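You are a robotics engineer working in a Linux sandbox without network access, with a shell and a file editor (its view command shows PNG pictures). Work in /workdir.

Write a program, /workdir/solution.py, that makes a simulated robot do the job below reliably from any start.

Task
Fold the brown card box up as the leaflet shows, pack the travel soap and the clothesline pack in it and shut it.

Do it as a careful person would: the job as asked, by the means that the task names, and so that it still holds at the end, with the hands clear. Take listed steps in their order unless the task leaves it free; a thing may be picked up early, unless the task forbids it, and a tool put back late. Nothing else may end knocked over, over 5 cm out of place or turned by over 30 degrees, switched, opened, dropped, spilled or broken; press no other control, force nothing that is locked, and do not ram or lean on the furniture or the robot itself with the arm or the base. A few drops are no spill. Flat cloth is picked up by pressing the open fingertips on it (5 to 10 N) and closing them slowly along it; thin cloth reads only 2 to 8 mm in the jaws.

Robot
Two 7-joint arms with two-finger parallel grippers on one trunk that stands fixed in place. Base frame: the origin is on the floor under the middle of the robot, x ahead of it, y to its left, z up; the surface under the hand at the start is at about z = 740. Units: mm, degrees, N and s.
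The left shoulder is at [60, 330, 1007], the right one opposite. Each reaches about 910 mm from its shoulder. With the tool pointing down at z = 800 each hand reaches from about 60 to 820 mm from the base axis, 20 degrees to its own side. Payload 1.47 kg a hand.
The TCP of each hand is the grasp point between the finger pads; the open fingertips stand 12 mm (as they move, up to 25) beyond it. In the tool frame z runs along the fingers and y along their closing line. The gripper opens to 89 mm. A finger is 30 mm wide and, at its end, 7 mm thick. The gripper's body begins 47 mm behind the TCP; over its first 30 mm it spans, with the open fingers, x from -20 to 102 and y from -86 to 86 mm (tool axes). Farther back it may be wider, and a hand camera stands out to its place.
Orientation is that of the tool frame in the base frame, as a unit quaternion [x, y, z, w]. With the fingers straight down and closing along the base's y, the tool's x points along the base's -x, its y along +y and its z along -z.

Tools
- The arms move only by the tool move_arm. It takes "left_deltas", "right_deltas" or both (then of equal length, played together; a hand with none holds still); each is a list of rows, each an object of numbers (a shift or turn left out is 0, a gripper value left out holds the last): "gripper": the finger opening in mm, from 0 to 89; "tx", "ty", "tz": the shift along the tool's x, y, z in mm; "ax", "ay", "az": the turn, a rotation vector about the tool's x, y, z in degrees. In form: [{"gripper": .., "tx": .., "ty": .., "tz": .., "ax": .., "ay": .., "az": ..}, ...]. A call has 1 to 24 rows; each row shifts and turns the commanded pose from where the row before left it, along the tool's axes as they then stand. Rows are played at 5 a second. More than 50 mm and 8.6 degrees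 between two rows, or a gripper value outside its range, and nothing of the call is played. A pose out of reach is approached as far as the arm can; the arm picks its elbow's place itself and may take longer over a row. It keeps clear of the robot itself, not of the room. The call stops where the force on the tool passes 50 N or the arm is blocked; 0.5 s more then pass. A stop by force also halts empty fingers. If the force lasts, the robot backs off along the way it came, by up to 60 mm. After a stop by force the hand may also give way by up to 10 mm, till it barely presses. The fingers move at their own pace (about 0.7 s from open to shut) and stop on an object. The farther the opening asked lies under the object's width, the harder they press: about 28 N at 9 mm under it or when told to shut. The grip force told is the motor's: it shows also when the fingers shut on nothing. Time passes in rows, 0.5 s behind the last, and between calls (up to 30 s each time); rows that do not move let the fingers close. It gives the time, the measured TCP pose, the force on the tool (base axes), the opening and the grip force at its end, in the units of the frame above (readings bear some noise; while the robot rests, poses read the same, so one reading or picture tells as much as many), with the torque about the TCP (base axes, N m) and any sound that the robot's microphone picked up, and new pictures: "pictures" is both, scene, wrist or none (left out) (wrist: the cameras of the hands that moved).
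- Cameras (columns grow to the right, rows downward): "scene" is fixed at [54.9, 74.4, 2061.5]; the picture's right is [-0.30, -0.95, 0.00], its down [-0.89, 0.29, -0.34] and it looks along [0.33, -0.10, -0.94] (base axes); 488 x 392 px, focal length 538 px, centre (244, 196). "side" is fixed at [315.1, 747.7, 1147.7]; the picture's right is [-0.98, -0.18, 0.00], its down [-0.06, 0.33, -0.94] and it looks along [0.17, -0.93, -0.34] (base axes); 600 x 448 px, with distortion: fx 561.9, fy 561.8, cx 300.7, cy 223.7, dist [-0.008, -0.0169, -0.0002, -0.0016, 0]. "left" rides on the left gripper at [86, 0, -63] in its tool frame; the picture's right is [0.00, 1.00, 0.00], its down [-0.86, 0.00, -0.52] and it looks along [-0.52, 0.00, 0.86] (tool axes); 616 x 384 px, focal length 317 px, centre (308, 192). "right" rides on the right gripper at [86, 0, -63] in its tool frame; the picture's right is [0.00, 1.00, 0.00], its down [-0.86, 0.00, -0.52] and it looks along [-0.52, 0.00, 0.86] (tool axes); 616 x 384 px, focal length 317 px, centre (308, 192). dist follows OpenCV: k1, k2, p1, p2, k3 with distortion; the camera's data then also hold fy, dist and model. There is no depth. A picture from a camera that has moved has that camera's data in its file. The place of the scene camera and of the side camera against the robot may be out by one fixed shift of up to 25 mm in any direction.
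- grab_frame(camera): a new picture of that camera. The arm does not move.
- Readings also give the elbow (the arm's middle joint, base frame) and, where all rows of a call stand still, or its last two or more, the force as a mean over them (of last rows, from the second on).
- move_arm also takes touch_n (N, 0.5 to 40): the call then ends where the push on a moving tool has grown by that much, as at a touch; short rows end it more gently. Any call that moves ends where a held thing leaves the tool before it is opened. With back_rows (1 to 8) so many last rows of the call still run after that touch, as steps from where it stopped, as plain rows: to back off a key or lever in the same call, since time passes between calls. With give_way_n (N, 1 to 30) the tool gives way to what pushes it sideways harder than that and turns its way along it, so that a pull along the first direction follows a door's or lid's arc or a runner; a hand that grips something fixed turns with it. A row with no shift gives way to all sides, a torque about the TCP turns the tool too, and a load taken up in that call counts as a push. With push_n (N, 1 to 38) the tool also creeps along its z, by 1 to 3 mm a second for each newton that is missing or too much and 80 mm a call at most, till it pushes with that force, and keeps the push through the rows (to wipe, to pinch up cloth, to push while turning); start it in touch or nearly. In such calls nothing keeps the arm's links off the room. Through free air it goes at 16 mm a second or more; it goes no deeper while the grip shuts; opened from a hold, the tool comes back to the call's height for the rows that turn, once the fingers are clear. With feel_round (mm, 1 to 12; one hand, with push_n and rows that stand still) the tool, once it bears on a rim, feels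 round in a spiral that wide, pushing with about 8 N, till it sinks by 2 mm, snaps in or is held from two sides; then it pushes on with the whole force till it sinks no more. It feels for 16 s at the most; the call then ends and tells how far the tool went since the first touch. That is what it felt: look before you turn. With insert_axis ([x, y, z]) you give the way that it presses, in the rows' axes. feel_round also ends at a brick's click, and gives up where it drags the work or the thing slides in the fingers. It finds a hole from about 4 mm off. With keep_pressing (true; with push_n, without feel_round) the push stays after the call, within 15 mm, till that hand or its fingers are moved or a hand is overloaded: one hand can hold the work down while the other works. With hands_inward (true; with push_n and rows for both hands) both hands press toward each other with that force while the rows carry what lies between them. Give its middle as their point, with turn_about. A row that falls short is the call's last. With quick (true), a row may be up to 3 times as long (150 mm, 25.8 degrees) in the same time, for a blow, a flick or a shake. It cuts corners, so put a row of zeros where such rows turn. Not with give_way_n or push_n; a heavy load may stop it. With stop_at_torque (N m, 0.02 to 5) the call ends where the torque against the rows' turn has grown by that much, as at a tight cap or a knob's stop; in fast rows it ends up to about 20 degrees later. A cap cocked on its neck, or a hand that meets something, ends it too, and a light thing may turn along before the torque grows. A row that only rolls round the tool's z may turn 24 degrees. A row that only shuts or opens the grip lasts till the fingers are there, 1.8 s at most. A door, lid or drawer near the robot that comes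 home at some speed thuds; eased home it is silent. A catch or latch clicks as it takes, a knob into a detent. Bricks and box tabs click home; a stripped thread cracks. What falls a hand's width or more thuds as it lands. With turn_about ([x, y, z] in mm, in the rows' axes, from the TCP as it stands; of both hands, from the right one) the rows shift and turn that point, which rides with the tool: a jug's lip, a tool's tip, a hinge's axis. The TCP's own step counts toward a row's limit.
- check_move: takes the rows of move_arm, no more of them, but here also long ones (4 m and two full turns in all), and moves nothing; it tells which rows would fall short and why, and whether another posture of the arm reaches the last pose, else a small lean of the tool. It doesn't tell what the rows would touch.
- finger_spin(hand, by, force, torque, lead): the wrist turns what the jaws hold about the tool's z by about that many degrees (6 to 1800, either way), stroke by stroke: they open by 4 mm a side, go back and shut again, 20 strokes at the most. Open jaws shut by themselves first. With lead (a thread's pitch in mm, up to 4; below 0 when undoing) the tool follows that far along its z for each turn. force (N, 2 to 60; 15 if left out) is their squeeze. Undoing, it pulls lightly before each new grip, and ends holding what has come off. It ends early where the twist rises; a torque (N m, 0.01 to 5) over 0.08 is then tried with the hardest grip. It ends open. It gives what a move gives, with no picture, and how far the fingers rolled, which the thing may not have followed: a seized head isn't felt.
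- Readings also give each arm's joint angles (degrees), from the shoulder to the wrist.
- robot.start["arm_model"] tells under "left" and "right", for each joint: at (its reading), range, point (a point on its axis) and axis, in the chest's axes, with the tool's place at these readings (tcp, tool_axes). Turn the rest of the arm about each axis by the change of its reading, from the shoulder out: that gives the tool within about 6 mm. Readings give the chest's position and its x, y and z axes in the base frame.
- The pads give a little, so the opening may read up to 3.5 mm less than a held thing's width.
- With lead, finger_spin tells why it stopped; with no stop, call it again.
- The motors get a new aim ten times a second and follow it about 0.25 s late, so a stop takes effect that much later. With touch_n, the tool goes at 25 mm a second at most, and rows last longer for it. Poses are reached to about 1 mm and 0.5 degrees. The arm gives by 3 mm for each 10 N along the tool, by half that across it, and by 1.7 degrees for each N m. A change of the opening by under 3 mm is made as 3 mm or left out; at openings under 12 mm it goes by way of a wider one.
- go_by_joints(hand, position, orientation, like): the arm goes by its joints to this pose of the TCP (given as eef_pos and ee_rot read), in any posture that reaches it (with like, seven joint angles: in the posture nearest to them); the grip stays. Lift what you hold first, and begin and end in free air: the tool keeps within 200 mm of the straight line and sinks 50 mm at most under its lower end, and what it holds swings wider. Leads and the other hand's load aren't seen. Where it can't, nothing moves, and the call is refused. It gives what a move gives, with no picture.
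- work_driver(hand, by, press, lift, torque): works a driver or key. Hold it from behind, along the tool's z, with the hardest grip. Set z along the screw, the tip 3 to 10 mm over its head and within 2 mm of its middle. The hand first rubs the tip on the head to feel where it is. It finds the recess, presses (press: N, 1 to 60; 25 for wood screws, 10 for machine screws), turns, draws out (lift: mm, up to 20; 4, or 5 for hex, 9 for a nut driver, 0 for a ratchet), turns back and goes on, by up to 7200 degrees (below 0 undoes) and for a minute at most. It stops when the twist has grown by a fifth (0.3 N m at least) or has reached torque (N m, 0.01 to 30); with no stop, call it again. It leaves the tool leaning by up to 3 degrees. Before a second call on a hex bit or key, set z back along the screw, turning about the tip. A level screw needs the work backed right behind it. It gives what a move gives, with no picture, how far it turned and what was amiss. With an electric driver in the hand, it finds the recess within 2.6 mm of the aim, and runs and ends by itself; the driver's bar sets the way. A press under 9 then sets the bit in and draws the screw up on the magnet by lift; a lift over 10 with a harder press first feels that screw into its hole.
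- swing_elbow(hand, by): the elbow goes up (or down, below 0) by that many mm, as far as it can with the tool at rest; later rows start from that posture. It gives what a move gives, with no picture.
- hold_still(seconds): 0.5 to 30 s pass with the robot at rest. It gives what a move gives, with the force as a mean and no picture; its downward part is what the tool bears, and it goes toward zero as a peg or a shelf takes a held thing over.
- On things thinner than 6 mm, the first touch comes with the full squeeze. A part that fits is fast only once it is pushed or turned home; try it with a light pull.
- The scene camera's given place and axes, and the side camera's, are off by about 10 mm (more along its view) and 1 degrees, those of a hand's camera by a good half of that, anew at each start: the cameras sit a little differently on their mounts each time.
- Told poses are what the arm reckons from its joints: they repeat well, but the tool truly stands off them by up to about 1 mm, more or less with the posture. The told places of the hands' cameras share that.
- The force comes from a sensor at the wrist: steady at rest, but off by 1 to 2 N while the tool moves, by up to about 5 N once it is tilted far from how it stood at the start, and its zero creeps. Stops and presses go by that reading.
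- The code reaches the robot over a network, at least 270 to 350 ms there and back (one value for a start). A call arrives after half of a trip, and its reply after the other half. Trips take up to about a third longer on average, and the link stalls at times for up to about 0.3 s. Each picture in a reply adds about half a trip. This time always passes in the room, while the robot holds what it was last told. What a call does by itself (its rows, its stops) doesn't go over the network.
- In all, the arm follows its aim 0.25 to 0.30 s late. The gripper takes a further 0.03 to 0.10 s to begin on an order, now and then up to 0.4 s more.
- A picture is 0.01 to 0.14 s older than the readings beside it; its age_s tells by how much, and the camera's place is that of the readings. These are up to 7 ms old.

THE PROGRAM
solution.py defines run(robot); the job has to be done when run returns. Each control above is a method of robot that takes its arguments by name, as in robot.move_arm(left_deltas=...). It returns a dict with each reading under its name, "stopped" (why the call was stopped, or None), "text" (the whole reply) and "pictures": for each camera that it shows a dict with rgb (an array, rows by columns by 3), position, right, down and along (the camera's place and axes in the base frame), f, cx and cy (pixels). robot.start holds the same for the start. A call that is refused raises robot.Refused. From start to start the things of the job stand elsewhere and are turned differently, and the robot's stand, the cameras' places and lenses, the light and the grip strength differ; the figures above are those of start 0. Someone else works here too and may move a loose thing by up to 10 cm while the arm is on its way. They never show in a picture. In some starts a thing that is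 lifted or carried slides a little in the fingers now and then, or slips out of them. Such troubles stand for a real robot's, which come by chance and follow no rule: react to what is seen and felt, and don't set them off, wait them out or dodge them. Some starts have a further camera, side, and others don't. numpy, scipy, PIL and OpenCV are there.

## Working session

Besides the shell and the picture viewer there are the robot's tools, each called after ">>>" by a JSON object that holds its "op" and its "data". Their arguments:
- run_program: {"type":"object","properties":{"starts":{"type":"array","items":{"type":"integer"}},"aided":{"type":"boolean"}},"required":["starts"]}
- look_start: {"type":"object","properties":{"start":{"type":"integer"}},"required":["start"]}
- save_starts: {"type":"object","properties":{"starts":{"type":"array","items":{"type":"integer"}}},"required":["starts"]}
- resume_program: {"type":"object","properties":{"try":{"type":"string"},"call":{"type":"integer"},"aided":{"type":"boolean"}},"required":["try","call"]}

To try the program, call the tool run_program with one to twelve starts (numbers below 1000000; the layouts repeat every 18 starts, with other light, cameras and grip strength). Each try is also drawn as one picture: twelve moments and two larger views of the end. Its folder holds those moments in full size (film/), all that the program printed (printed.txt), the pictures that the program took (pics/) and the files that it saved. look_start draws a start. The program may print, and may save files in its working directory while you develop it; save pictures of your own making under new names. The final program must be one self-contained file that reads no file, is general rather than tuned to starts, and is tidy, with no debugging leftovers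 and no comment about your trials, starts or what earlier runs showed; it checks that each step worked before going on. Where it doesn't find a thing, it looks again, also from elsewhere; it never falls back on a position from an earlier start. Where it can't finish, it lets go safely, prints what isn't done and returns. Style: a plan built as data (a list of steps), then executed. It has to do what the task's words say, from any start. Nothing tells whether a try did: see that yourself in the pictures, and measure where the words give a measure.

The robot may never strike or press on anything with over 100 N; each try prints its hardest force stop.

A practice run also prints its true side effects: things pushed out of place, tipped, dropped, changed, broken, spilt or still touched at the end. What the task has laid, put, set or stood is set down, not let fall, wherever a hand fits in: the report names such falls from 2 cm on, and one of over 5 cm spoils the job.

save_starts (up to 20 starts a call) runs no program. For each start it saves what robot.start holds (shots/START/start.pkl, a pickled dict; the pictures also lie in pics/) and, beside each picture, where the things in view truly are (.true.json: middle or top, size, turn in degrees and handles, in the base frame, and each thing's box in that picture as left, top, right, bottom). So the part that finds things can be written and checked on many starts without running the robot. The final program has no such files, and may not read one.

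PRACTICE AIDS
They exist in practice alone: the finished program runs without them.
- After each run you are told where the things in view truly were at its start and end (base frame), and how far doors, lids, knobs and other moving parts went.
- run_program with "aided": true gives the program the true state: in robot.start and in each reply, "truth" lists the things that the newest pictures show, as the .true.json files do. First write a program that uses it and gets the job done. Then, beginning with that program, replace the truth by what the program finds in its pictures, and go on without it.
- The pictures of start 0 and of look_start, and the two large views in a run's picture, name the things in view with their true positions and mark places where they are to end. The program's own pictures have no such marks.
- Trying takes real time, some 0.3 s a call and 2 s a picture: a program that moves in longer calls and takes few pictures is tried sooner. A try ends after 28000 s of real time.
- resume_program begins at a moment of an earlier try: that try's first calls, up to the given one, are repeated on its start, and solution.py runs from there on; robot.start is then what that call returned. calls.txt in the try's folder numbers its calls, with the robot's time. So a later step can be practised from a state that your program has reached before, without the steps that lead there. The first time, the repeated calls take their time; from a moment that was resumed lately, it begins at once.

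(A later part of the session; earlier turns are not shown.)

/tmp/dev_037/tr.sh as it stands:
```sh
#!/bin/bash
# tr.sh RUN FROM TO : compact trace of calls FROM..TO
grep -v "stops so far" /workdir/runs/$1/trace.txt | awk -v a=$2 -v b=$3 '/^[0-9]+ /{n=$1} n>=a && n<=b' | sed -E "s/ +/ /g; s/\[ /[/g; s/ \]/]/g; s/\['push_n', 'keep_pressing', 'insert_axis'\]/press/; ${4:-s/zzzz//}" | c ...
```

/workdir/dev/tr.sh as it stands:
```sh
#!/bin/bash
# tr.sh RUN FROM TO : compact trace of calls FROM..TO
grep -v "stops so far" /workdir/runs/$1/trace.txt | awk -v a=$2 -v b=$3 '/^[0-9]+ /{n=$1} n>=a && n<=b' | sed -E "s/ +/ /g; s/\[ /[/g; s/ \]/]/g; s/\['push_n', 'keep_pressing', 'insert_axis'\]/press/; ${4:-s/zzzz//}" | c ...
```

```bash
cd /workdir && for r in 037_start21 037_start24 037_start25 037_start30 037_start35 037_start64 037_start36 037_start32 036_start40 036_start19; do echo "== $r"; n=$(grep "## fold the back wall up" runs/$r/log.txt | sed -E 's/.*call ([0-9]+).*/\1/'); dev/tr.sh $r $((n-26)) $((n-7)) 's/R=[0-9]+ L=[0-9]+ rb.[0-9]+ lb.[0-9]+//; s/q4=[0-9]+ q7=-?[0-9]+//; s/ box.*//; s/ d\[[^]]*\]//' 150; done
```

```text
== 037_start21
179 move l [-49.3 -75.2 41.6] F[-1. 0.2 0.1] w25.2  H[-0.6 2.1 28.9]  rf=90 lf=90 F=89 T=97 I=63
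180 move l [-49. -77.2 42.1] F[-2.3 3.5 -4.] w22.8  H[0. 1.7 29.3]  rf=90 lf=90 F=89 T=91 I=72
181 move l [-48.3 -80.8 43.] F[-1.4 2.7 -6.1] w16.8  H[0.1 1.2 29.3]  rf=90 lf=90 F=89 T=75 I=96
182 move l [-48.4 -82.6 44.9] F[2.2 -0.4 -8.6] w11.6  H[0.4 1.1 30.1]  rf=90 lf=90 F=90 T=70 I=108
183 move l [-49.7 -82.4 43.8] F[5.5 -4.3 -0.1] w11.2  H[-1. 2.1 28.4]  rf=90 lf=90 F=90 T=70 I=108
184 move r [0.1 39.5 22.8] F[-0.2 -0.4 -1.2] w0.0   rf=90 lf=90 F=90 T=70 I=108
185 move r [2.2 27.1 89.] F[-0.1 -0.7 -0.7] w0.0   rf=90 lf=90 F=90 T=70 I=108
186 move r [58.3 109.4 90.2] F[-0.3 -0.7 -0.9] w0.0   rf=90 lf=90 F=90 T=70 I=108
187 move r [57.6 110.1 89.8] F[-0.6 -0.5 -0.6] w0.0   rf=90 lf=90 F=90 T=70 I=108
188 move r [59.1 -83.5 84.3] F[-0.3 -0.6 -0.4] w0.0   rf=90 lf=90 F=90 T=70 I=109
189 move ['touch_n'] r [58.1 -81.7 69.4] F[-0.4 0.3 -0.6] w0.0   rf=90 lf=90 F=90 T=70 I=109
190 move r [58.2 -82.4 63.6] F[0. 0.1 0.3] w0.0   rf=90 lf=90 F=90 T=70 I=109
191 move r [59.4 -82.1 61.4] F[-0.9 -0.8 2.8] w0.0   rf=90 lf=90 F=90 T=70 I=109
192 move r [59.6 -81.8 60.4] F[-0.6 1.2 11.7] w0.0   rf=90 lf=90 F=90 T=70 I=109
193 move r [59.6 -81.8 60.2] F[-0.7 0.2 17.4] w0.0   rf=90 lf=90 F=90 T=70 I=109
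194 move r [59.6 -81.8 60.1] F[0.1 1.5 27.7] w0.0   rf=90 lf=90 F=90 T=70 I=109
195 move r [59.5 -81.8 60.1] F[0.1 1.1 30.5] w0.0   rf=90 lf=90 F=90 T=70 I=109
196 move r [59.6 -81.9 60.] F[1.4 1.6 36.] w0.0   rf=90 lf=90 F=90 T=70 I=109
197 move r [58.6 -7.3 86.9] F[-0.1 -0.1 0.2] w0.0   rf=90 lf=90 F=90 T=77 I=103
# >> 197 stopped in row 9 (left hand): the held thing left the tool; the commanded pose is now the measured one
198 move r [58.6 111.2 90.2] F[0.3 0.1 0.3] w0.0   rf=90 lf=90 F=90 T=77 I=102
== 037_start24
181 move l [-48.1 -67.9 51.3] F[-0.2 0.7 3.7] w41.5  H[0.5 2.5 29.5]  rf=90 lf=90 F=90 T=98 I=35
182 move l [-48.8 -70.8 46.2] F[-1.3 0.7 0.1] w35.5  H[0.4 2.4 29.4]  rf=90 lf=90 F=90 T=98 I=46
# >> 182 stopped in row 2 (left hand): the held thing left the tool; the commanded pose is now the measured one
183 move l [-48.7 -71.3 45.2] F[-0.8 0.7 3.4] w35.3  H[0.2 2.3 29.]  rf=90 lf=90 F=90 T=98 I=47
184 move l [-48.6 -73.8 43.] F[0.6 -1.9 4.6] w29.5  H[0.2 2.4 29.3]  rf=90 lf=90 F=90 T=98 I=55
185 move l [-47.4 -77. 41.6] F[1.1 -0.8 0.3] w24.7  H[0.6 2.8 29.5]  rf=90 lf=90 F=89 T=97 I=63
# >> 185 stopped in row 1 (left hand): the held thing left the tool; the commanded pose is now the measured one
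186 move l [-47.4 -76.9 41.6] F[1.6 -2. 0.3] w24.7  H[0.3 2.4 29.1]  rf=90 lf=90 F=89 T=97 I=63
187 move l [-47.4 -78.2 41.8] F[1.8 1.2 -5.4] w22.3  H[0.4 2.4 29.3]  rf=90 lf=90 F=89 T=90 I=73
188 move l [-47.6 -81.1 43.9] F[1.6 1.7 -8.8] w16.3  H[0.4 2.1 29.6]  rf=90 lf=90 F=89 T=75 I=96
189 move l [-49.2 -84. 47.6] F[1.2 -2.6 -4.5] w9.6  H[-0.2 2.2 28.8]  rf=90 lf=90 F=90 T=79 I=102
190 move l [-49.4 -84. 42.] F[-1.5 -1.4 -0.1] w9.6  H[-0.3 2.2 28.6]  rf=90 lf=90 F=90 T=82 I=98
# >> 190 heard: click, click
# >> 190 stopped in row 2 (left hand): the held thing left the tool; the commanded pose is now the measured one
191 move l [-47.6 -83.6 40.4] F[1.9 -2.1 1.] w10.1  H[-0.4 2.4 28.3]  rf=90 lf=90 F=90 T=83 I=96
192 move r [-1.3 39.8 4.1] F[0.9 0.5 1.8] w0.0   rf=90 lf=90 F=90 T=84 I=96
# >> 192 stopped in row 3 (left hand): the held thing left the tool; the commanded pose is now the measured one
193 move r [-10.4 39.9 35.9] F[-0.1 -0. -0.4] w0.0   rf=90 lf=90 F=90 T=84 I=96
194 move r [-8.9 28. 90.2] F[0.1 0.1 -0.4] w0.0   rf=90 lf=90 F=90 T=84 I=96
195 move r [57.9 109.6 90.5] F[0. 0. -0.1] w0.0   rf=90 lf=90 F=90 T=84 I=96
196 move r [57.5 109.6 90.] F[0.1 0. 0.1] w0.0   rf=90 lf=90 F=90 T=84 I=96
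197 move r [57.4 -82.7 84.6] F[0. -0.2 0.1] w0.0   rf=90 lf=90 F=90 T=84 I=96
198 move ['touch_n'] r [57.9 -81.1 70.] F[-0. 0.2 0.1] w0.0   rf=90 lf=90 F=90 T=84 I=96
199 move r [58.1 -81.1 64.2] F[0.2 0. 0.] w0.0   rf=90 lf=90 F=90 T=84 I=96
200 move r [58.8 111. 90.8] F[0. 0. -0.2] w0.0   rf=90 lf=90 F=90 T=84 I=96
== 037_start25
174 move l [-48.9 -77.8 43.8] F[-0.7 -0.2 0.] w22.0  H[0.9 3. 30.]  rf=90 lf=90 F=89 T=92 I=70
# >> 174 stopped in row 1 (left hand): the held thing left the tool; the commanded pose is now the measured one
175 move l [-48.8 -77.7 43.8] F[1.8 -5.8 4.3] w22.0  H[0.8 3.2 30.3]  rf=90 lf=90 F=89 T=92 I=70
176 move l [-48.8 -78.3 43.9] F[-2.6 1. -0.9] w21.6  H[1.1 3. 30.6]  rf=90 lf=90 F=89 T=90 I=73
177 move l [-48. -80.4 44.4] F[-2.7 2.2 -5.1] w19.2  H[1.6 2.4 31.1]  rf=90 lf=90 F=89 T=83 I=84
178 move l [-47.4 -83.4 45.1] F[-0.2 -0.6 -5.4] w12.8  H[1.5 2.1 30.7]  rf=90 lf=90 F=90 T=70 I=105
179 move l [-47.6 -83.3 45.1] F[6. -6.8 6.7] w12.8  H[0.9 2.1 30.]  rf=90 lf=90 F=90 T=70 I=105
180 move r [-1.1 38.8 23.2] F[0. 0.1 0.6] w0.0   rf=90 lf=90 F=90 T=70 I=106
181 move r [-0.3 26.4 89.9] F[0.1 0.1 0.6] w0.0   rf=90 lf=90 F=90 T=70 I=106
182 move r [57.5 109.5 90.1] F[-0.1 -0.2 0.6] w0.0   rf=90 lf=90 F=90 T=70 I=106
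183 move r [57. 109.4 90.6] F[-0.2 0.1 0.8] w0.0   rf=90 lf=90 F=90 T=70 I=108
184 move r [58.6 -83.3 84.7] F[-0. -0.6 1.1] w0.0   rf=90 lf=90 F=90 T=70 I=108
185 move ['touch_n'] r [58.3 -82. 70.3] F[-0.1 0.9 -0.4] w0.0   rf=90 lf=90 F=90 T=70 I=108
186 move r [58. -82.4 64.2] F[0.2 -0.3 0.1] w0.0   rf=90 lf=90 F=90 T=70 I=108
187 move r [59.2 -81.8 62.1] F[-0.9 -1.1 2.2] w0.0   rf=90 lf=90 F=90 T=70 I=108
188 move r [59.6 -81.5 61.3] F[-1.1 0.3 9.3] w0.0   rf=90 lf=90 F=90 T=70 I=108
189 move r [59.6 -81.5 61.1] F[-1.4 0.9 15.8] w0.0   rf=90 lf=90 F=90 T=70 I=108
190 move r [59.6 -81.6 61.] F[-1.1 -0. 22.7] w0.0   rf=90 lf=90 F=90 T=70 I=108
191 move r [59.6 -81.6 60.9] F[-1.7 -1.5 27.3] w0.0   rf=90 lf=90 F=90 T=70 I=108
192 move r [59.5 -81.6 60.5] F[-0.4 2.1 34.] w0.0   rf=90 lf=90 F=90 T=70 I=108
193 move r [57.6 110.4 90.1] F[0.1 -0.5 -0.1] w0.0   rf=90 lf=90 F=90 T=69 I=109
== 037_start30
195 move l [537.9 -86.5 95.3] F[0.4 0.3 0.1] w29.9   rf=90 lf=90 F=90 T=70 I=109
196 move l [537.6 -87. 144.9] F[0.4 0.2 -0.1] w29.9   rf=90 lf=90 F=90 T=70 I=109
197 move r [437.7 -112. 99.4] F[0.4 0.2 0.3] w0.0   rf=90 lf=90 F=90 T=70 I=109
198 move r [437.8 -111.9 149.5] F[0.3 0.1 -0.1] w0.0   rf=90 lf=90 F=90 T=70 I=109
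199 move l [-49.1 -80.5 220.5] F[0.1 -0.3 0.6] w29.9   rf=90 lf=90 F=90 T=70 I=109
200 move l [-1. -150.2 220.3] F[0. -0.4 0.3] w88.7   rf=90 lf=90 F=90 T=70 I=109
201 grab ['camera']  rf=90 lf=90 F=90 T=70 I=109
# fit[26] 490,-168,178.9 q=0.26 F=48.3/90 T=18.7/70 I=10.1/109 6.1s
# fit[26] 490,-168,178.9 q=0.24 F=88.6/90 T=123.0/70 I=63.6/109 4.8s
# fit[26] 490,-169,178.9 q=0.24 F=89.8/90 T=91.2/70 I=98.5/109 5.2s
202 move l [-47.7 -82.8 89.] F[-0.3 -0.1 0.1] w33.7   rf=90 lf=90 F=90 T=70 I=109
203 move ['touch_n'] l [-47.5 -83.3 21.9] F[0.4 -0.1 0.5] w33.7   rf=90 lf=90 F=90 T=70 I=109
204 move l [-47.7 -83.3 22.3] F[0.1 -0.2 0.4] w9.5   rf=90 lf=90 F=90 T=70 I=110
205 move r [58.9 109.7 89.7] F[-0.2 0.3 0.] w0.0   rf=90 lf=90 F=90 T=71 I=110
206 move r [58.9 110. 90.4] F[-0.2 -0.1 -0.3] w0.0   rf=90 lf=90 F=90 T=71 I=109
207 move r [57.3 -81.9 85.] F[-0.2 0.2 0.] w0.0   rf=90 lf=90 F=90 T=71 I=109
208 move ['touch_n'] r [58.4 -82.7 69.6] F[0. 0. -0.1] w0.0   rf=90 lf=90 F=90 T=71 I=109
209 move r [58.4 -82.2 63.1] F[-0.4 -0.7 0.2] w0.0   rf=90 lf=90 F=90 T=71 I=109
210 move r [59.2 -81.9 61.7] F[-1.2 -0.4 1.9] w0.0   rf=90 lf=90 F=90 T=71 I=109
211 move r [59.3 -81.9 60.6] F[-1.3 1. 9.5] w0.0   rf=90 lf=90 F=90 T=71 I=109
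212 move r [59.4 -81.6 59.5] F[-1.8 -0.6 15.1] w0.0   rf=90 lf=90 F=90 T=79 I=101
213 move r [59.5 -81.5 59.2] F[-1.1 1. 23.2] w0.0   rf=90 lf=90 F=90 T=80 I=100
# >> 213 heard: click, click
214 move r [58.5 110.5 90.3] F[-0.5 -0.5 0.] w0.0   rf=90 lf=90 F=90 T=80 I=100
== 037_start35
173 move l [-47.8 -73. 42.7] F[-0.2 -0.5 2.8] w31.2  H[0.9 3.5 30.]  rf=90 lf=90 F=90 T=98 I=54
174 move l [-48. -75.7 41.9] F[-1.5 0.7 -0.6] w25.6  H[1.1 3.5 30.1]  rf=90 lf=90 F=90 T=98 I=61
175 move l [-47.8 -78. 42.] F[-2.5 3.3 -4.4] w23.2  H[1.2 3.1 30.4]  rf=90 lf=90 F=89 T=94 I=68
176 move l [-47. -81.2 43.2] F[-2.4 2.3 -6.] w18.0  H[1.4 2.6 30.5]  rf=90 lf=90 F=89 T=79 I=89
177 move l [-47.3 -84.2 44.9] F[0.9 -2.2 -5.8] w10.8  H[1.2 2.5 30.2]  rf=90 lf=90 F=90 T=69 I=109
178 move l [-47.7 -84. 44.6] F[4.8 -5.7 4.9] w10.8  H[0.5 2.7 29.6]  rf=90 lf=90 F=90 T=69 I=109
179 move r [-0.1 39.5 22.4] F[-0.2 0.1 -0.1] w0.0   rf=90 lf=90 F=90 T=69 I=109
180 move r [1.8 28.6 89.8] F[-0.2 0. 0.] w0.0   rf=90 lf=90 F=90 T=69 I=109
181 move r [57.6 110.3 89.4] F[-0.2 -0.1 -0.1] w0.0   rf=90 lf=90 F=90 T=69 I=109
182 move r [57. 109.8 89.7] F[0.1 0.2 0.] w0.0   rf=90 lf=90 F=90 T=69 I=109
183 move r [58.2 -80.4 85.] F[0. 0.3 -0.2] w0.0   rf=90 lf=90 F=90 T=69 I=109
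184 move ['touch_n'] r [59.1 -81.8 69.9] F[0.1 0.1 0.] w0.0   rf=90 lf=90 F=90 T=69 I=109
185 move r [58.1 -81.7 63.8] F[0.1 -0.2 0.] w0.0   rf=90 lf=90 F=90 T=69 I=109
186 move r [59.5 -80.9 62.] F[-0.5 -1.2 2.2] w0.0   rf=90 lf=90 F=90 T=69 I=109
187 move r [59.9 -80.6 60.8] F[-2.1 1.8 9.4] w0.0   rf=90 lf=90 F=90 T=69 I=109
188 move r [59.8 -80.5 60.6] F[-0.2 -0.4 16.] w0.0   rf=90 lf=90 F=90 T=70 I=109
189 move r [59.8 -80.5 60.5] F[-2.9 -0.2 21.3] w0.0   rf=90 lf=90 F=90 T=70 I=109
190 move r [59.9 -80.5 60.4] F[0.2 -0.2 27.5] w0.0   rf=90 lf=90 F=90 T=70 I=109
191 move r [59.9 -80.6 60.4] F[-0.3 0.4 33.7] w0.0   rf=90 lf=90 F=90 T=70 I=109
192 move r [58.5 110.9 91.2] F[-0. -0.2 0.] w0.0   rf=90 lf=90 F=90 T=79 I=102
== 037_start64
204 move l [-49. -77.3 42.3] F[0.8 -3.5 2.8] w23.9  H[-0.9 3.1 28.6]  rf=90 lf=90 F=90 T=96 I=65
205 move l [-47.3 -78.6 43.9] F[2. 0.9 0.] w22.5  H[-0.7 2.9 29.1]  rf=90 lf=90 F=89 T=92 I=70
206 move l [-47.2 -80.2 44.4] F[0.4 3.5 -5.] w19.1  H[-0.5 2.6 29.2]  rf=90 lf=90 F=89 T=83 I=83
207 move l [-47.3 -83.3 45.2] F[2.4 0.4 -4.6] w12.4  H[-0.4 2.4 29.2]  rf=90 lf=90 F=90 T=70 I=106
208 move l [-47.7 -83.6 45.1] F[6.7 -5.7 4.7] w11.1  H[-1.2 2.7 28.4]  rf=90 lf=90 F=90 T=70 I=108
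209 move r [-0. 40.1 25.2] F[-0.4 0.4 -0.7] w0.0   rf=90 lf=90 F=90 T=70 I=108
210 move r [2.5 27.1 89.6] F[-0.5 -0.1 -0.4] w0.0   rf=90 lf=90 F=90 T=70 I=108
211 move r [57.7 109.9 89.6] F[-0.4 0.2 -0.4] w0.0   rf=90 lf=90 F=90 T=70 I=108
212 move r [57.7 110.1 90.3] F[-0.4 0.2 -0.5] w0.0   rf=90 lf=90 F=90 T=70 I=109
213 move r [57.2 -83.2 85.1] F[-0.5 0.1 -0.5] w0.0   rf=90 lf=90 F=90 T=70 I=109
214 move ['touch_n'] r [57.2 -82.6 70.5] F[0.3 0.2 0.1] w0.0   rf=90 lf=90 F=90 T=69 I=109
215 move r [57.5 -82.2 63.8] F[-0.3 0.1 0.1] w0.0   rf=90 lf=90 F=90 T=69 I=109
216 move r [58. -81.5 61.8] F[-1.3 0.9 2.1] w0.0   rf=90 lf=90 F=90 T=69 I=109
217 move r [58.3 -81.6 60.5] F[-1.7 -0.7 10.6] w0.0   rf=90 lf=90 F=90 T=69 I=109
218 move r [58.3 -81.6 60.3] F[1.3 0.3 19.3] w0.0   rf=90 lf=90 F=90 T=70 I=109
219 move r [58.2 -81.7 60.2] F[0.6 0.2 25.7] w0.0   rf=90 lf=90 F=90 T=70 I=109
220 move r [58.2 -81.7 60.1] F[-0.6 0.8 30.3] w0.0   rf=90 lf=90 F=90 T=70 I=109
221 move r [58.2 -81.8 60.] F[0.9 1.3 35.7] w0.0   rf=90 lf=90 F=90 T=70 I=109
222 move r [57.4 -30.2 85.8] F[-0. 0.1 0.2] w0.0   rf=90 lf=90 F=90 T=77 I=103
# >> 222 stopped in row 7 (left hand): the held thing left the tool; the commanded pose is now the measured one
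223 move r [57.7 109.5 90.3] F[-0.3 -0.7 -0.2] w0.0   rf=90 lf=90 F=90 T=77 I=103
== 037_start36
192 move l [-48.1 -73.8 42.9] F[0.9 -1.8 3.8] w29.6  H[0.2 3.1 29.]  rf=90 lf=90 F=89 T=97 I=56
193 move l [-48.2 -76.3 42.3] F[0.1 0. 0.4] w24.1  H[0.3 3. 28.7]  rf=90 lf=90 F=89 T=94 I=66
194 move l [-48.2 -78. 42.3] F[-2.3 2.7 -2.9] w22.1  H[0.5 3. 29.3]  rf=90 lf=90 F=89 T=90 I=73
195 move l [-47. -80.5 42.8] F[-1.6 2.9 -6.6] w18.4  H[1. 2.4 29.7]  rf=90 lf=90 F=89 T=80 I=87
196 move l [-47.1 -83.3 44.1] F[1.2 -0.1 -9.] w12.2  H[0.9 2.3 29.7]  rf=90 lf=90 F=90 T=70 I=106
197 move l [-47.6 -83.1 44.1] F[7.2 -4.3 2.] w12.2  H[-0. 2.2 28.6]  rf=90 lf=90 F=90 T=70 I=106
198 move r [-1. 39.2 21.4] F[0. -0.1 -0.2] w0.0   rf=90 lf=90 F=90 T=70 I=106
199 move r [0.1 26.1 90.] F[-0.1 -0. 0.] w0.0   rf=90 lf=90 F=90 T=70 I=106
200 move r [58.9 109.5 90.1] F[-0.1 0.2 -0.4] w0.0   rf=90 lf=90 F=90 T=70 I=106
201 move r [57.9 109.7 90.1] F[0.5 -0.9 -0.2] w0.0   rf=90 lf=90 F=90 T=70 I=107
202 move r [57.9 -82.3 84.7] F[0.6 -1.1 -0.3] w0.0   rf=90 lf=90 F=90 T=70 I=107
203 move ['touch_n'] r [57.6 -81.7 69.5] F[-0.3 0.2 0.1] w0.0   rf=90 lf=90 F=90 T=70 I=107
204 move r [58.2 -82.4 64.4] F[-0.1 -0. 0.] w0.0   rf=90 lf=90 F=90 T=70 I=107
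205 move r [58.8 -80.5 62.1] F[-0.4 -0.3 0.5] w0.0   rf=90 lf=90 F=90 T=70 I=107
206 move r [59.2 -80.8 60.6] F[-1.4 1.5 9.9] w0.0   rf=90 lf=90 F=90 T=70 I=107
207 move r [59.2 -80.8 60.4] F[-2.1 -0.5 14.1] w0.0   rf=90 lf=90 F=90 T=70 I=107
208 move r [59.2 -80.7 60.3] F[-0.9 1.6 24.] w0.0   rf=90 lf=90 F=90 T=70 I=107
209 move r [59.3 -80.8 60.2] F[-0.7 0.7 29.] w0.0   rf=90 lf=90 F=90 T=70 I=107
210 move r [59. -80.5 60.1] F[-0.9 -0.4 31.6] w0.0   rf=90 lf=90 F=90 T=70 I=107
211 move r [58.5 110.3 90.4] F[-0.2 0.3 0.1] w0.0   rf=90 lf=90 F=90 T=70 I=108
== 037_start32
174 move l [-47.2 -72.7 43.6] F[1.8 -0.4 4.2] w30.8  H[-0.1 2.6 28.8]  rf=90 lf=90 F=90 T=98 I=54
175 move l [-47.2 -75.5 42.2] F[1.2 0.1 1.9] w25.2  H[-0.1 2.6 28.8]  rf=90 lf=90 F=90 T=98 I=61
176 move l [-47.2 -77.6 42.5] F[-1.4 5.4 -2.] w22.8  H[0.2 2.5 29.2]  rf=90 lf=90 F=89 T=93 I=69
177 move l [-46.1 -80.3 43.3] F[-1. 5.1 -5.7] w19.6  H[0.7 1.5 29.4]  rf=90 lf=90 F=89 T=84 I=83
178 move l [-46.1 -82.9 43.8] F[-1.1 4.1 -5.9] w14.3  H[0.8 1.5 29.3]  rf=90 lf=90 F=89 T=72 I=101
179 move l [-46.2 -83. 43.8] F[6. -1.5 5.8] w14.3  H[0.1 1.2 28.4]  rf=90 lf=90 F=89 T=72 I=102
180 move r [-0.7 39.1 20.8] F[0.3 0.2 -0.3] w0.0   rf=90 lf=90 F=89 T=72 I=102
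181 move r [0.2 27.5 90.9] F[0.1 0.3 -0.4] w0.0   rf=90 lf=90 F=90 T=72 I=102
182 move r [57.3 110.1 90.2] F[-0.3 0.1 -0.1] w0.0   rf=90 lf=90 F=90 T=71 I=103
183 move r [57.5 109.8 90.4] F[-0.8 1.1 -0.2] w0.0   rf=90 lf=90 F=90 T=71 I=104
184 move r [57.2 -82.2 85.1] F[-0.8 1. -0.1] w0.0   rf=90 lf=90 F=90 T=71 I=104
185 move ['touch_n'] r [57.9 -81.4 70.4] F[-0.2 -0.1 0.] w0.0   rf=90 lf=90 F=90 T=71 I=104
186 move r [57.5 -82. 63.7] F[0.3 -0.3 0.3] w0.0   rf=90 lf=90 F=90 T=70 I=104
187 move r [58.8 -81.6 61.9] F[-1.2 -0.5 1.9] w0.0   rf=90 lf=90 F=90 T=70 I=104
188 move r [59.3 -81.6 60.9] F[-0.9 -0.8 8.4] w0.0   rf=90 lf=90 F=90 T=70 I=105
189 move r [59.2 -81.6 60.6] F[-1.2 -0. 15.7] w0.0   rf=90 lf=90 F=90 T=70 I=105
190 move r [59.3 -81.6 60.4] F[-1. 0.1 22.8] w0.0   rf=90 lf=90 F=90 T=70 I=105
191 move r [59.3 -81.3 60.4] F[-0.5 1.4 28.5] w0.0   rf=90 lf=90 F=90 T=70 I=105
192 move r [59.2 -81.3 60.3] F[-1.5 0.5 33.] w0.0   rf=90 lf=90 F=90 T=70 I=105
193 move r [57.2 111. 90.8] F[0.3 0.3 -0.4] w0.0   rf=90 lf=90 F=90 T=70 I=107
== 036_start40
178 move l [-0.5 -51.3 92.9] F[-0.3 -1.2 0.7] w0.0  H[0.9 3.9 28.9]  rf=90 lf=90 F=90 T=36 I=12
179 move l [-48.3 -80.4 116.] F[0.1 -1. 1.3] w42.9  H[1.4 4.1 28.8]  rf=90 lf=91 F=90 T=36 I=11
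180 move l [-48. -76.1 105.3] F[-0.4 0.1 2.9] w50.2  H[1.1 4.2 28.9]  rf=92 lf=92 F=90 T=47 I=16
181 move l [-47.9 -72.8 89.3] F[-0.2 -0.4 3.2] w57.4  H[1.1 3.8 28.3]  rf=94 lf=94 F=91 T=65 I=17
182 move l [-48. -67.7 74.5] F[0.1 0.2 4.] w54.7  H[1. 3.9 28.4]  rf=95 lf=95 F=91 T=82 I=19
183 move l [-47.8 -66.6 62.5] F[-0.6 0.6 4.9] w46.4  H[1.6 4.2 30.]  rf=94 lf=94 F=90 T=97 I=23
184 move l [-47.4 -67.9 51.5] F[0.1 0.8 3.5] w41.4  H[1.2 3.9 29.3]  rf=93 lf=93 F=90 T=98 I=38
185 move l [-47.5 -69.7 45.7] F[-0. 1. 3.4] w35.3  H[1.4 4. 29.2]  rf=92 lf=92 F=90 T=98 I=47
186 move l [-48.1 -71.7 43.4] F[1.4 -1.2 4.3] w31.2  H[1. 3.7 28.7]  rf=91 lf=91 F=90 T=98 I=53
187 move l [-48.5 -73.8 43.4] F[-0.9 2.1 1.3] w27.7  H[1.6 4.1 28.2]  rf=90 lf=90 F=89 T=96 I=60
188 move l [-48.4 -76.7 42.9] F[-1.9 3.7 -3.6] w22.4  H[1.3 3.4 28.2]  rf=90 lf=90 F=89 T=92 I=71
189 move l [-47.6 -79.5 43.9] F[-1.3 2.8 -5.7] w17.1  H[1.9 3.1 29.6]  rf=90 lf=90 F=89 T=78 I=91
190 move l [-48.4 -83. 47.9] F[1.1 -1.4 -2.4] w10.3  H[1. 3. 29.1]  rf=90 lf=90 F=90 T=78 I=101
191 move r [-1.1 39.6 23.7] F[0.3 0.2 0.] w0.0   rf=90 lf=90 F=90 T=80 I=99
# >> 191 heard: click, click
192 move r [5.9 27.6 85.1] F[0.2 -0.1 0.3] w0.0   rf=90 lf=90 F=90 T=80 I=99
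193 move r [57.4 47.8 85.1] F[0.7 0.4 0.3] w0.0   rf=90 lf=90 F=90 T=80 I=99
194 move r [57.9 -82.4 85.5] F[0.7 0.3 0.7] w0.0   rf=90 lf=90 F=90 T=80 I=99
195 move ['touch_n'] r [57.5 -82.1 70.2] F[-0.1 0.2 0.3] w0.0   rf=90 lf=90 F=90 T=80 I=99
196 move r [57.6 -82.5 64.4] F[0.2 0.2 -0.5] w0.0   rf=90 lf=90 F=90 T=80 I=99
197 move r [58.4 47.5 84.7] F[0. 0. -0.2] w0.0   rf=90 lf=90 F=90 T=80 I=99
== 036_start19
170 move l [-48.2 -71.1 44.5] F[-1.2 0.3 0.6] w35.6  H[0.8 2.6 31.1]  rf=91 lf=90 F=90 T=97 I=48
# >> 170 stopped in row 2 (left hand): the held thing left the tool; the commanded pose is now the measured one
171 move l [-48.2 -71.1 44.6] F[-0. -0.7 3.1] w35.6  H[0.6 2.8 30.8]  rf=90 lf=90 F=90 T=97 I=48
172 move l [-48.1 -73.8 41.7] F[-0.5 -0.8 3.1] w30.8  H[0.7 2.5 30.8]  rf=90 lf=90 F=90 T=97 I=56
173 move l [-48.5 -76.1 42.2] F[0.2 0.2 0.6] w28.0  H[1.1 2.8 31.6]  rf=90 lf=90 F=89 T=94 I=62
174 move l [-47.8 -78.5 42.] F[-1.5 2.3 -4.] w22.4  H[1.2 2.7 31.1]  rf=90 lf=90 F=89 T=90 I=74
175 move l [-47.4 -81.4 43.] F[-1.4 3.1 -7.] w16.8  H[1.1 2.2 31.2]  rf=90 lf=90 F=89 T=76 I=94
176 move l [-47.9 -84. 46.2] F[1.5 -2.3 -4.5] w10.8  H[0.7 2.3 30.9]  rf=90 lf=90 F=90 T=70 I=109
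177 move r [-0.3 39.1 24.4] F[0.3 0.1 0.] w0.0   rf=90 lf=90 F=90 T=70 I=109
178 move r [7.9 27.5 85.6] F[0.8 0.1 0.2] w0.0   rf=90 lf=90 F=90 T=70 I=109
179 move r [58. 48.4 85.1] F[0.7 0.2 0.] w0.0   rf=90 lf=90 F=90 T=70 I=109
180 move r [57.3 -81.2 84.9] F[0.5 0.2 0.1] w0.0   rf=90 lf=90 F=90 T=70 I=109
181 move ['touch_n'] r [58.4 -82.2 69.9] F[-0.2 -0.1 0.3] w0.0   rf=90 lf=90 F=90 T=70 I=109
182 move r [58.8 -82.1 64.4] F[0. 0.2 0.] w0.0   rf=90 lf=90 F=90 T=70 I=109
183 move r [59.3 -81.5 61.8] F[-0.2 -0.9 1.7] w0.0   rf=90 lf=90 F=90 T=70 I=109
184 move r [59.7 -81. 60.8] F[-2.7 -0.6 7.8] w0.0   rf=90 lf=90 F=90 T=70 I=109
185 move r [59.2 -81.5 60.6] F[4.6 2.6 26.4] w0.0   rf=90 lf=90 F=90 T=70 I=109
186 move r [59.2 -81.1 60.6] F[-3.2 -0.1 21.1] w0.0   rf=90 lf=90 F=90 T=70 I=109
187 move r [59.2 -81.3 60.3] F[2.5 3.4 35.4] w0.0   rf=90 lf=90 F=90 T=70 I=109
188 move r [59.1 -81.2 60.] F[-0. -0.1 32.8] w0.0   rf=90 lf=90 F=90 T=70 I=109
189 move r [58.4 47.2 84.8] F[0.1 -0.2 0.1] w0.0   rf=90 lf=90 F=90 T=70 I=109
```

```bash
cd /workdir && dev/tr.sh 037_start30 184 196 's/R=[0-9]+ L=[0-9]+ rb.[0-9]+ lb.[0-9]+//' 330; echo; dev/tr.sh 037_start64 1 32 's/R=[0-9]+ L=[0-9]+ rb.[0-9]+ lb.[0-9]+//' 300; diff /tmp/dev_034/moves.py dev/moves.py | head -120
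```

```text
184 move l [-48.8 -75.2 41.7] d[0.8 -0.8 0.3] F[-1.5 1.8 -1.2] w25.2 q4=81 q7=19 H[0.4 3.4 30.4]  rf=90 lf=90 F=90 T=97 I=62 box 487,-166,179
185 move l [-48.6 -77.4 42.2] d[0.6 -1.6 1.9] F[-2.2 2.7 -4.1] w22.4 q4=82 q7=19 H[0.7 3.1 30.9]  rf=90 lf=90 F=89 T=91 I=71 box 486,-166,179
186 move l [-47.9 -81.1 43.4] d[-0.1 -0.4 3.6] F[-1.5 2.6 -6.3] w16.3 q4=83 q7=19 H[0.9 2.6 30.8]  rf=90 lf=90 F=89 T=76 I=95 box 486,-166,179
187 move l [-48.3 -83.7 46.2] d[0.3 0.7 1.7] F[0.6 -2.9 0.1] w10.4 q4=83 q7=19 H[0.8 2.6 30.5]  rf=90 lf=90 F=90 T=69 I=109 box 486,-166,179
188 move l [-49.2 -83.6 45.5] d[1.2 0.6 -4.6] F[4.9 -5.6 4.9] w10.4 q4=83 q7=19 H[0.3 2.5 30.1]  rf=90 lf=90 F=90 T=69 I=109 box 486,-166,179
189 move r [-0.6 38.9 22.4] d[-8.4 0.8 15.2] F[-0.5 0.1 0.] w0.0 q4=134 q7=61  rf=90 lf=90 F=90 T=70 I=109 box 487,-168,179
190 move r [0.6 26.6 90.5] d[-0.2 0.1 -0.5] F[-0.1 0.1 0.1] w0.0 q4=134 q7=74  rf=90 lf=90 F=90 T=70 I=109 box 487,-168,179
191 move r [58.2 109.8 89.9] d[-0.2 0.2 0.1] F[-0.3 -0. -0.4] w0.0 q4=148 q7=75  rf=90 lf=90 F=90 T=70 I=109 box 487,-168,179
192 move r [57.3 110. 90.4] d[0.7 -0. -0.4] F[0. -0.2 0.4] w0.0 q4=144 q7=-65  rf=90 lf=90 F=90 T=69 I=109 box 487,-168,179
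193 move r [57.3 -55.1 86.1] d[0.7 -26.9 -1.1] F[-0.1 -0.5 -0.4] w0.0 q4=147 q7=-32  rf=90 lf=90 F=90 T=69 I=109 box 487,-168,179
# >> 193 right hand out of reach, approached as far as the arm can: row 5 (row 5: the arm would meet the other arm; short by 28.0 mm and 3.0 degrees)
# roll the front wall over the ears and press its tabs home: the right arm fell short: out of reach
194 move l [539.5 -87.3 20.5] d[0. 0.6 -0.3] F[-0.1 0. 0.1] w29.9 q4=82 q7=19  rf=90 lf=90 F=90 T=70 I=109 box 487,-168,179
195 move l [537.9 -86.5 95.3] d[1.6 -0.8 4.7] F[0.4 0.3 0.1] w29.9 q4=80 q7=22  rf=90 lf=90 F=90 T=70 I=109 box 487,-168,179
196 move l [537.6 -87. 144.9] d[1.9 -0.3 5.1] F[0.4 0.2 -0.1] w29.9 q4=76 q7=23  rf=90 lf=90 F=90 T=70 I=109 box 487,-168,179

1 move l [329.4 40.1 379.4] d[0.6 -0.1 0.6] F[-0.1 0. -0.5] w88.8 q4=108 q7=-137 r [329.5 -299.7 379.3] d[0.5 -0.3 0.7] F[0.1 0.6 0.] w88.8 q4=125 q7=-136 box 384,-176,159
2 grab ['camera'] box 384,-176,159
3 grab ['camera'] box 384,-176,159
4 move l [590.4 39.4 328.7] d[-0.4 0.6 1.3] F[0.1 -0.1 -0.8] w88.8 q4=61 q7=30 r [590.4 -299.4 329.8] d[-0.4 -0.6 0.2] F[0.2 -0.1 0.5] w88.8 q4=87 q7=1 box 384,-176,159
5 grab ['camera'] box 384,-176,159
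6 grab ['camera'] box 384,-176,159
 goods (80, 50, 17) [366.2 139.4 89.5]
 goods (90, 45, 17) [457. 139.7 89.2]
# ## slide the card into reach of both hands | call 6 t 9 | box 384,-176,159
7 move l [-0.7 -175.2 239.9] d[0.7 0.2 0.1] F[0.4 -0.1 -0.5] w88.8 q4=104 q7=111 r [-0.5 171.2 238.7] d[0.5 -1.2 1.3] F[-0.2 0. 0.2] w88.8 q4=151 q7=115 box 384,-176,159
8 grab ['camera'] box 384,-176,159
9 grab ['camera'] box 384,-176,159
# fit[5] 383,-177,158.7 d[0.3 0.9 -0.3] q=0.33 0.3s
10 move l [-0.6 -175.3 90.3] d[0.6 0.3 -0.3] F[-0.3 0.1 -0.2] w0.0 q4=115 q7=112 box 384,-176,159
11 move ['touch_n'] l [-0.6 -175.3 13.3] d[0.6 0.3 0.7] F[0.5 -0. 0.1] w0.0 q4=118 q7=112 box 384,-176,159
12 move r [0.8 170.6 89.] d[-0.8 -0.6 1.] F[-0. 0.1 0.4] w0.0 q4=167 q7=115 box 384,-176,159
13 move ['touch_n'] r [0.2 171. 13.8] d[-0.2 -1. 0.2] F[-0.2 0.2 0.3] w0.0 q4=171 q7=114 box 384,-176,159
14 move l [-1.1 -175. 3.3] d[1.1 -0. -1.3] F[1.3 -0.9 2.2] w0.0 q4=118 q7=112 r [0.1 171.1 2.8] d[-0.1 -1.1 -0.8] F[1.8 1. 4.2] w0.0 q4=171 q7=114 box 384,-176,159
15 move ['push_n'] l [-0.1 -176.3 3.4] d[21.6 3.6 -1.4] F[1.2 -0.1 1.4] w0.0 q4=119 q7=117 r [-28.4 167. 3.] d[-75.3 -18.3 -1.] F[0.5 -0.2 1.5] w0.0 q4=165 q7=106 box 392,-178,162
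# >> 15 stopped in row 9 (right hand): the force on the tool passed its limit at 50 N (the readings are from after the stop); the commanded pose is now the measured one
# slide the card into reach of both hands: the arms fell short: stopped in row 9 (right hand): the force on the tool passed its limit at 50 N (the readings are from after the stop); the commanded pose is now the measured one
16 move l [448.6 -12.6 99.4] d[-1.2 0.1 0.6] F[-0.4 0.1 -0.2] w0.0 q4=116 q7=117 box 393,-178,162
17 move l [448.4 -12.2 149.4] d[-1. -0.3 0.6] F[0.1 0.5 0.1] w0.0 q4=113 q7=116 box 393,-178,162
18 move r [349.7 -343.3 100.6] d[-0.5 0.6 -0.6] F[0.2 0. -0.4] w0.0 q4=161 q7=107 box 393,-178,162
19 move r [350. -342.7 150.5] d[-0.8 -0. -0.5] F[-0.3 0.2 -0.1] w0.0 q4=156 q7=107 box 393,-178,162
20 move l [381.8 40.1 380.3] d[-51.8 39.9 -0.3] F[0.1 -0.2 0.7] w88.8 q4=102 q7=-28 r [339.4 -299.1 379.9] d[-9.4 39.1 0.1] F[-0.2 -0.3 0.1] w88.8 q4=123 q7=-9 box 393,-178,162
21 move l [330.1 80. 379.6] d[-0.1 0. 0.4] F[0. 0.3 0.] w88.8 q4=113 q7=-135 r [330.1 -260.3 380.1] d[-0.1 0.3 -0.1] F[0. 0.1 0.1] w88.8 q4=122 q7=-105 box 393,-178,162
22 grab ['camera'] box 393,-178,162
23 grab ['camera'] box 393,-178,162
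24 move l [590. 80.9 328.9] d[0. -0.9 1.1] F[0.2 0.4 0.2] w88.8 q4=69 q7=22 r [590. -259.6 328.] d[0. -0.4 2.] F[-0.3 0.1 -0.1] w88.8 q4=85 q7=-7 box 393,-178,162
25 grab ['camera'] box 393,-178,162
26 grab ['camera'] box 393,-178,162
 goods (80, 50, 17) [365.9 138.7 89.1]
 goods (90, 45, 17) [456.4 139.1 89.7]
27 move l [0.1 -176.2 239.5] d[-0.1 1.2 0.5] F[0.1 -0.5 -0.2] w88.8 q4=105 q7=111 r [-0. 168.9 238.9] d[0. 1.1 1.1] F[0.1 0.1 0.] w88.8 q4=146 q7=68 box 393,-178,162
28 grab ['camera'] box 393,-178,162
29 grab ['camera'] box 393,-178,162
# fit[11] 391,-178,161.7 d[1.4 0.7 -0.3] q=0.34 0.1s
30 move l [-0.2 -174.5 89.7] d[0.2 -0.5 0.3] F[0. 0. 0.3] w0.0 q4=115 q7=109 box 393,-178,162
31 move ['touch_n'] l [0.3 -175.1 13.7] d[-0.3 0.1 0.3] F[-0. -0.2 -0.5] w0.0 q4=118 q7=106 box 393,-178,162
32 move r [0.5 170.6 89.6] d[-0.5 -0.6 0.4] F[-0.1 -0. -0.2] w0.0 q4=159 q7=65 box 393,-178,162
6a7
> PINCH = vec(-48, -83, 23)       # where it keeps that wall together while the right hand presses it home
23,25c24,28
<     path = [(0, 6), (0, 1), (0, -4), (0, -4)] + [(i / count, -4) for i in range(count + 1)] + [(1, -4), (1, 0), (1, 5), (1, 20)]
<     rig.together([[(turn(Z * yaw * part) @ vec(*spot, z) + shift * part, turn(Z * yaw * part) @ aim(-Z, camera))
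<                    for part, z in path] for spot, camera in spots], step=np.inf)
---
>     rig.together([[(vec(*spot, CARD - 1), None)] for spot, _ in spots], step=4)
>     parts = np.r_[0, 0, 0, np.linspace(0, 1, count + 1), 1, 1]
>     rig.together([[(turn(Z * yaw * part) @ vec(*spot, CARD - 1) + shift * part, turn(Z * yaw * part) @ aim(-Z, camera))
>                    for part in parts] for spot, camera in spots], step=np.inf, push_n=14.0)
>     rig.together([arm.way_up(25) for arm in rig.arms], step=6)
144c147,148
<     arm.follow([(vec(sx * 48, above[1], 55), None), (above, None)], step=5)
---
>     arm.go(vec(sx * 48, above[1], 57), step=5)
>     arm.go(above, step=5)
154c158
<     return pad - Y * opening / 2 - arm.give(FRONT_CREASE.ray(slope - 90) * push) + fingertips(opening), None, opening
---
>     return pad + X * PINCH[0] - Y * opening / 2 - arm.give(FRONT_CREASE.ray(slope - 90) * push) + fingertips(opening), None, opening
158c162
<     """Takes the front wall up, turns the inner wall over the ears and pinches the two together."""
---
>     """Takes the front wall up, turns the inner wall over the ears and ends with the two pinched together."""
170,176c174,177
<     arm.insist([(vec(0, -HALF_Y - CARD / 2 + opening / 2, z) + fingertips(opening), None, opening)
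<                 for opening, z in ((30, 16), (24, 17), (18, 19), (13, 22), (9, 24), (4, 24))], step=6)
<     pinched = float(arm.read("width"))
<     arm.insist([(arm.aimed() - Z * 8, None)], step=3)
<     arm.grip(30)
<     arm.insist([(arm.aimed() + Z * 70, None)], step=10)
<     return pinched
---
>     with suppress(Failed):                  # the wall may jolt the other hand as it snaps in
>         arm.insist([(vec(PINCH[0], -HALF_Y - CARD / 2 + opening / 2, z) + fingertips(opening), None, opening)
>                     for opening, z in ((30, 16), (24, 17), (18, 19), (13, 22))], step=6)
>     arm.insist([(PINCH + fingertips(9) - Z * down, None, 9) for down in (0, 7)], step=4)
179,180c180,182
< def press_top(arm, x):
<     """Presses the wall top down so that the inner wall's tabs enter their slots; gives the height reached."""
---
> def press_top(rig):
>     """The right hand presses the wall top down till the inner wall's tabs click into their slots; gives the height reached."""
>     arm, top, behind, upright = rig.right, vec(58, -82, 70), vec(58, 110, 90), aim(-Z, -Y)
182c184,187
<     arm.travel(vec(x, -81, 70), aim(-Z, -X), 85, grip=0)
---
>     arm.over(behind, None, 90, grip=0)
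>     arm.use(arm.frame, flank(-X, -Y))
>     arm.go(behind, upright)
>     arm.travel(top, aim(lean(X, 20), -Y), 85)
184,186c189,192
<     arm.go(vec(x, -81, 63), step=4)
<     for force in (6, 14, 22, 30):
<         arm.bear(Z * force)
---
>     arm.go(top - Z * 6, step=4)
>     for force in (6, 12, 18, 24, 30, 34):
>         if not rig.clicks:
>             arm.bear(Z * force)
188c194
<     arm.go(vec(x, -81, 85), step=6)
---
>     arm.follow([(top + Z * 15, None), (behind, upright)], step=15)
192c198
< def take_wall(arm, box):
---
> def take_wall(arm, box, place, squeeze):
194,195c200,201
<     arm.travel(WALL_GRIP, aim(-Z, -X), 90, grip=34)
<     arm.grip(2)
---
>     arm.travel(place, aim(-Z, -X), 90, grip=34)
>     arm.grip(squeeze)
```

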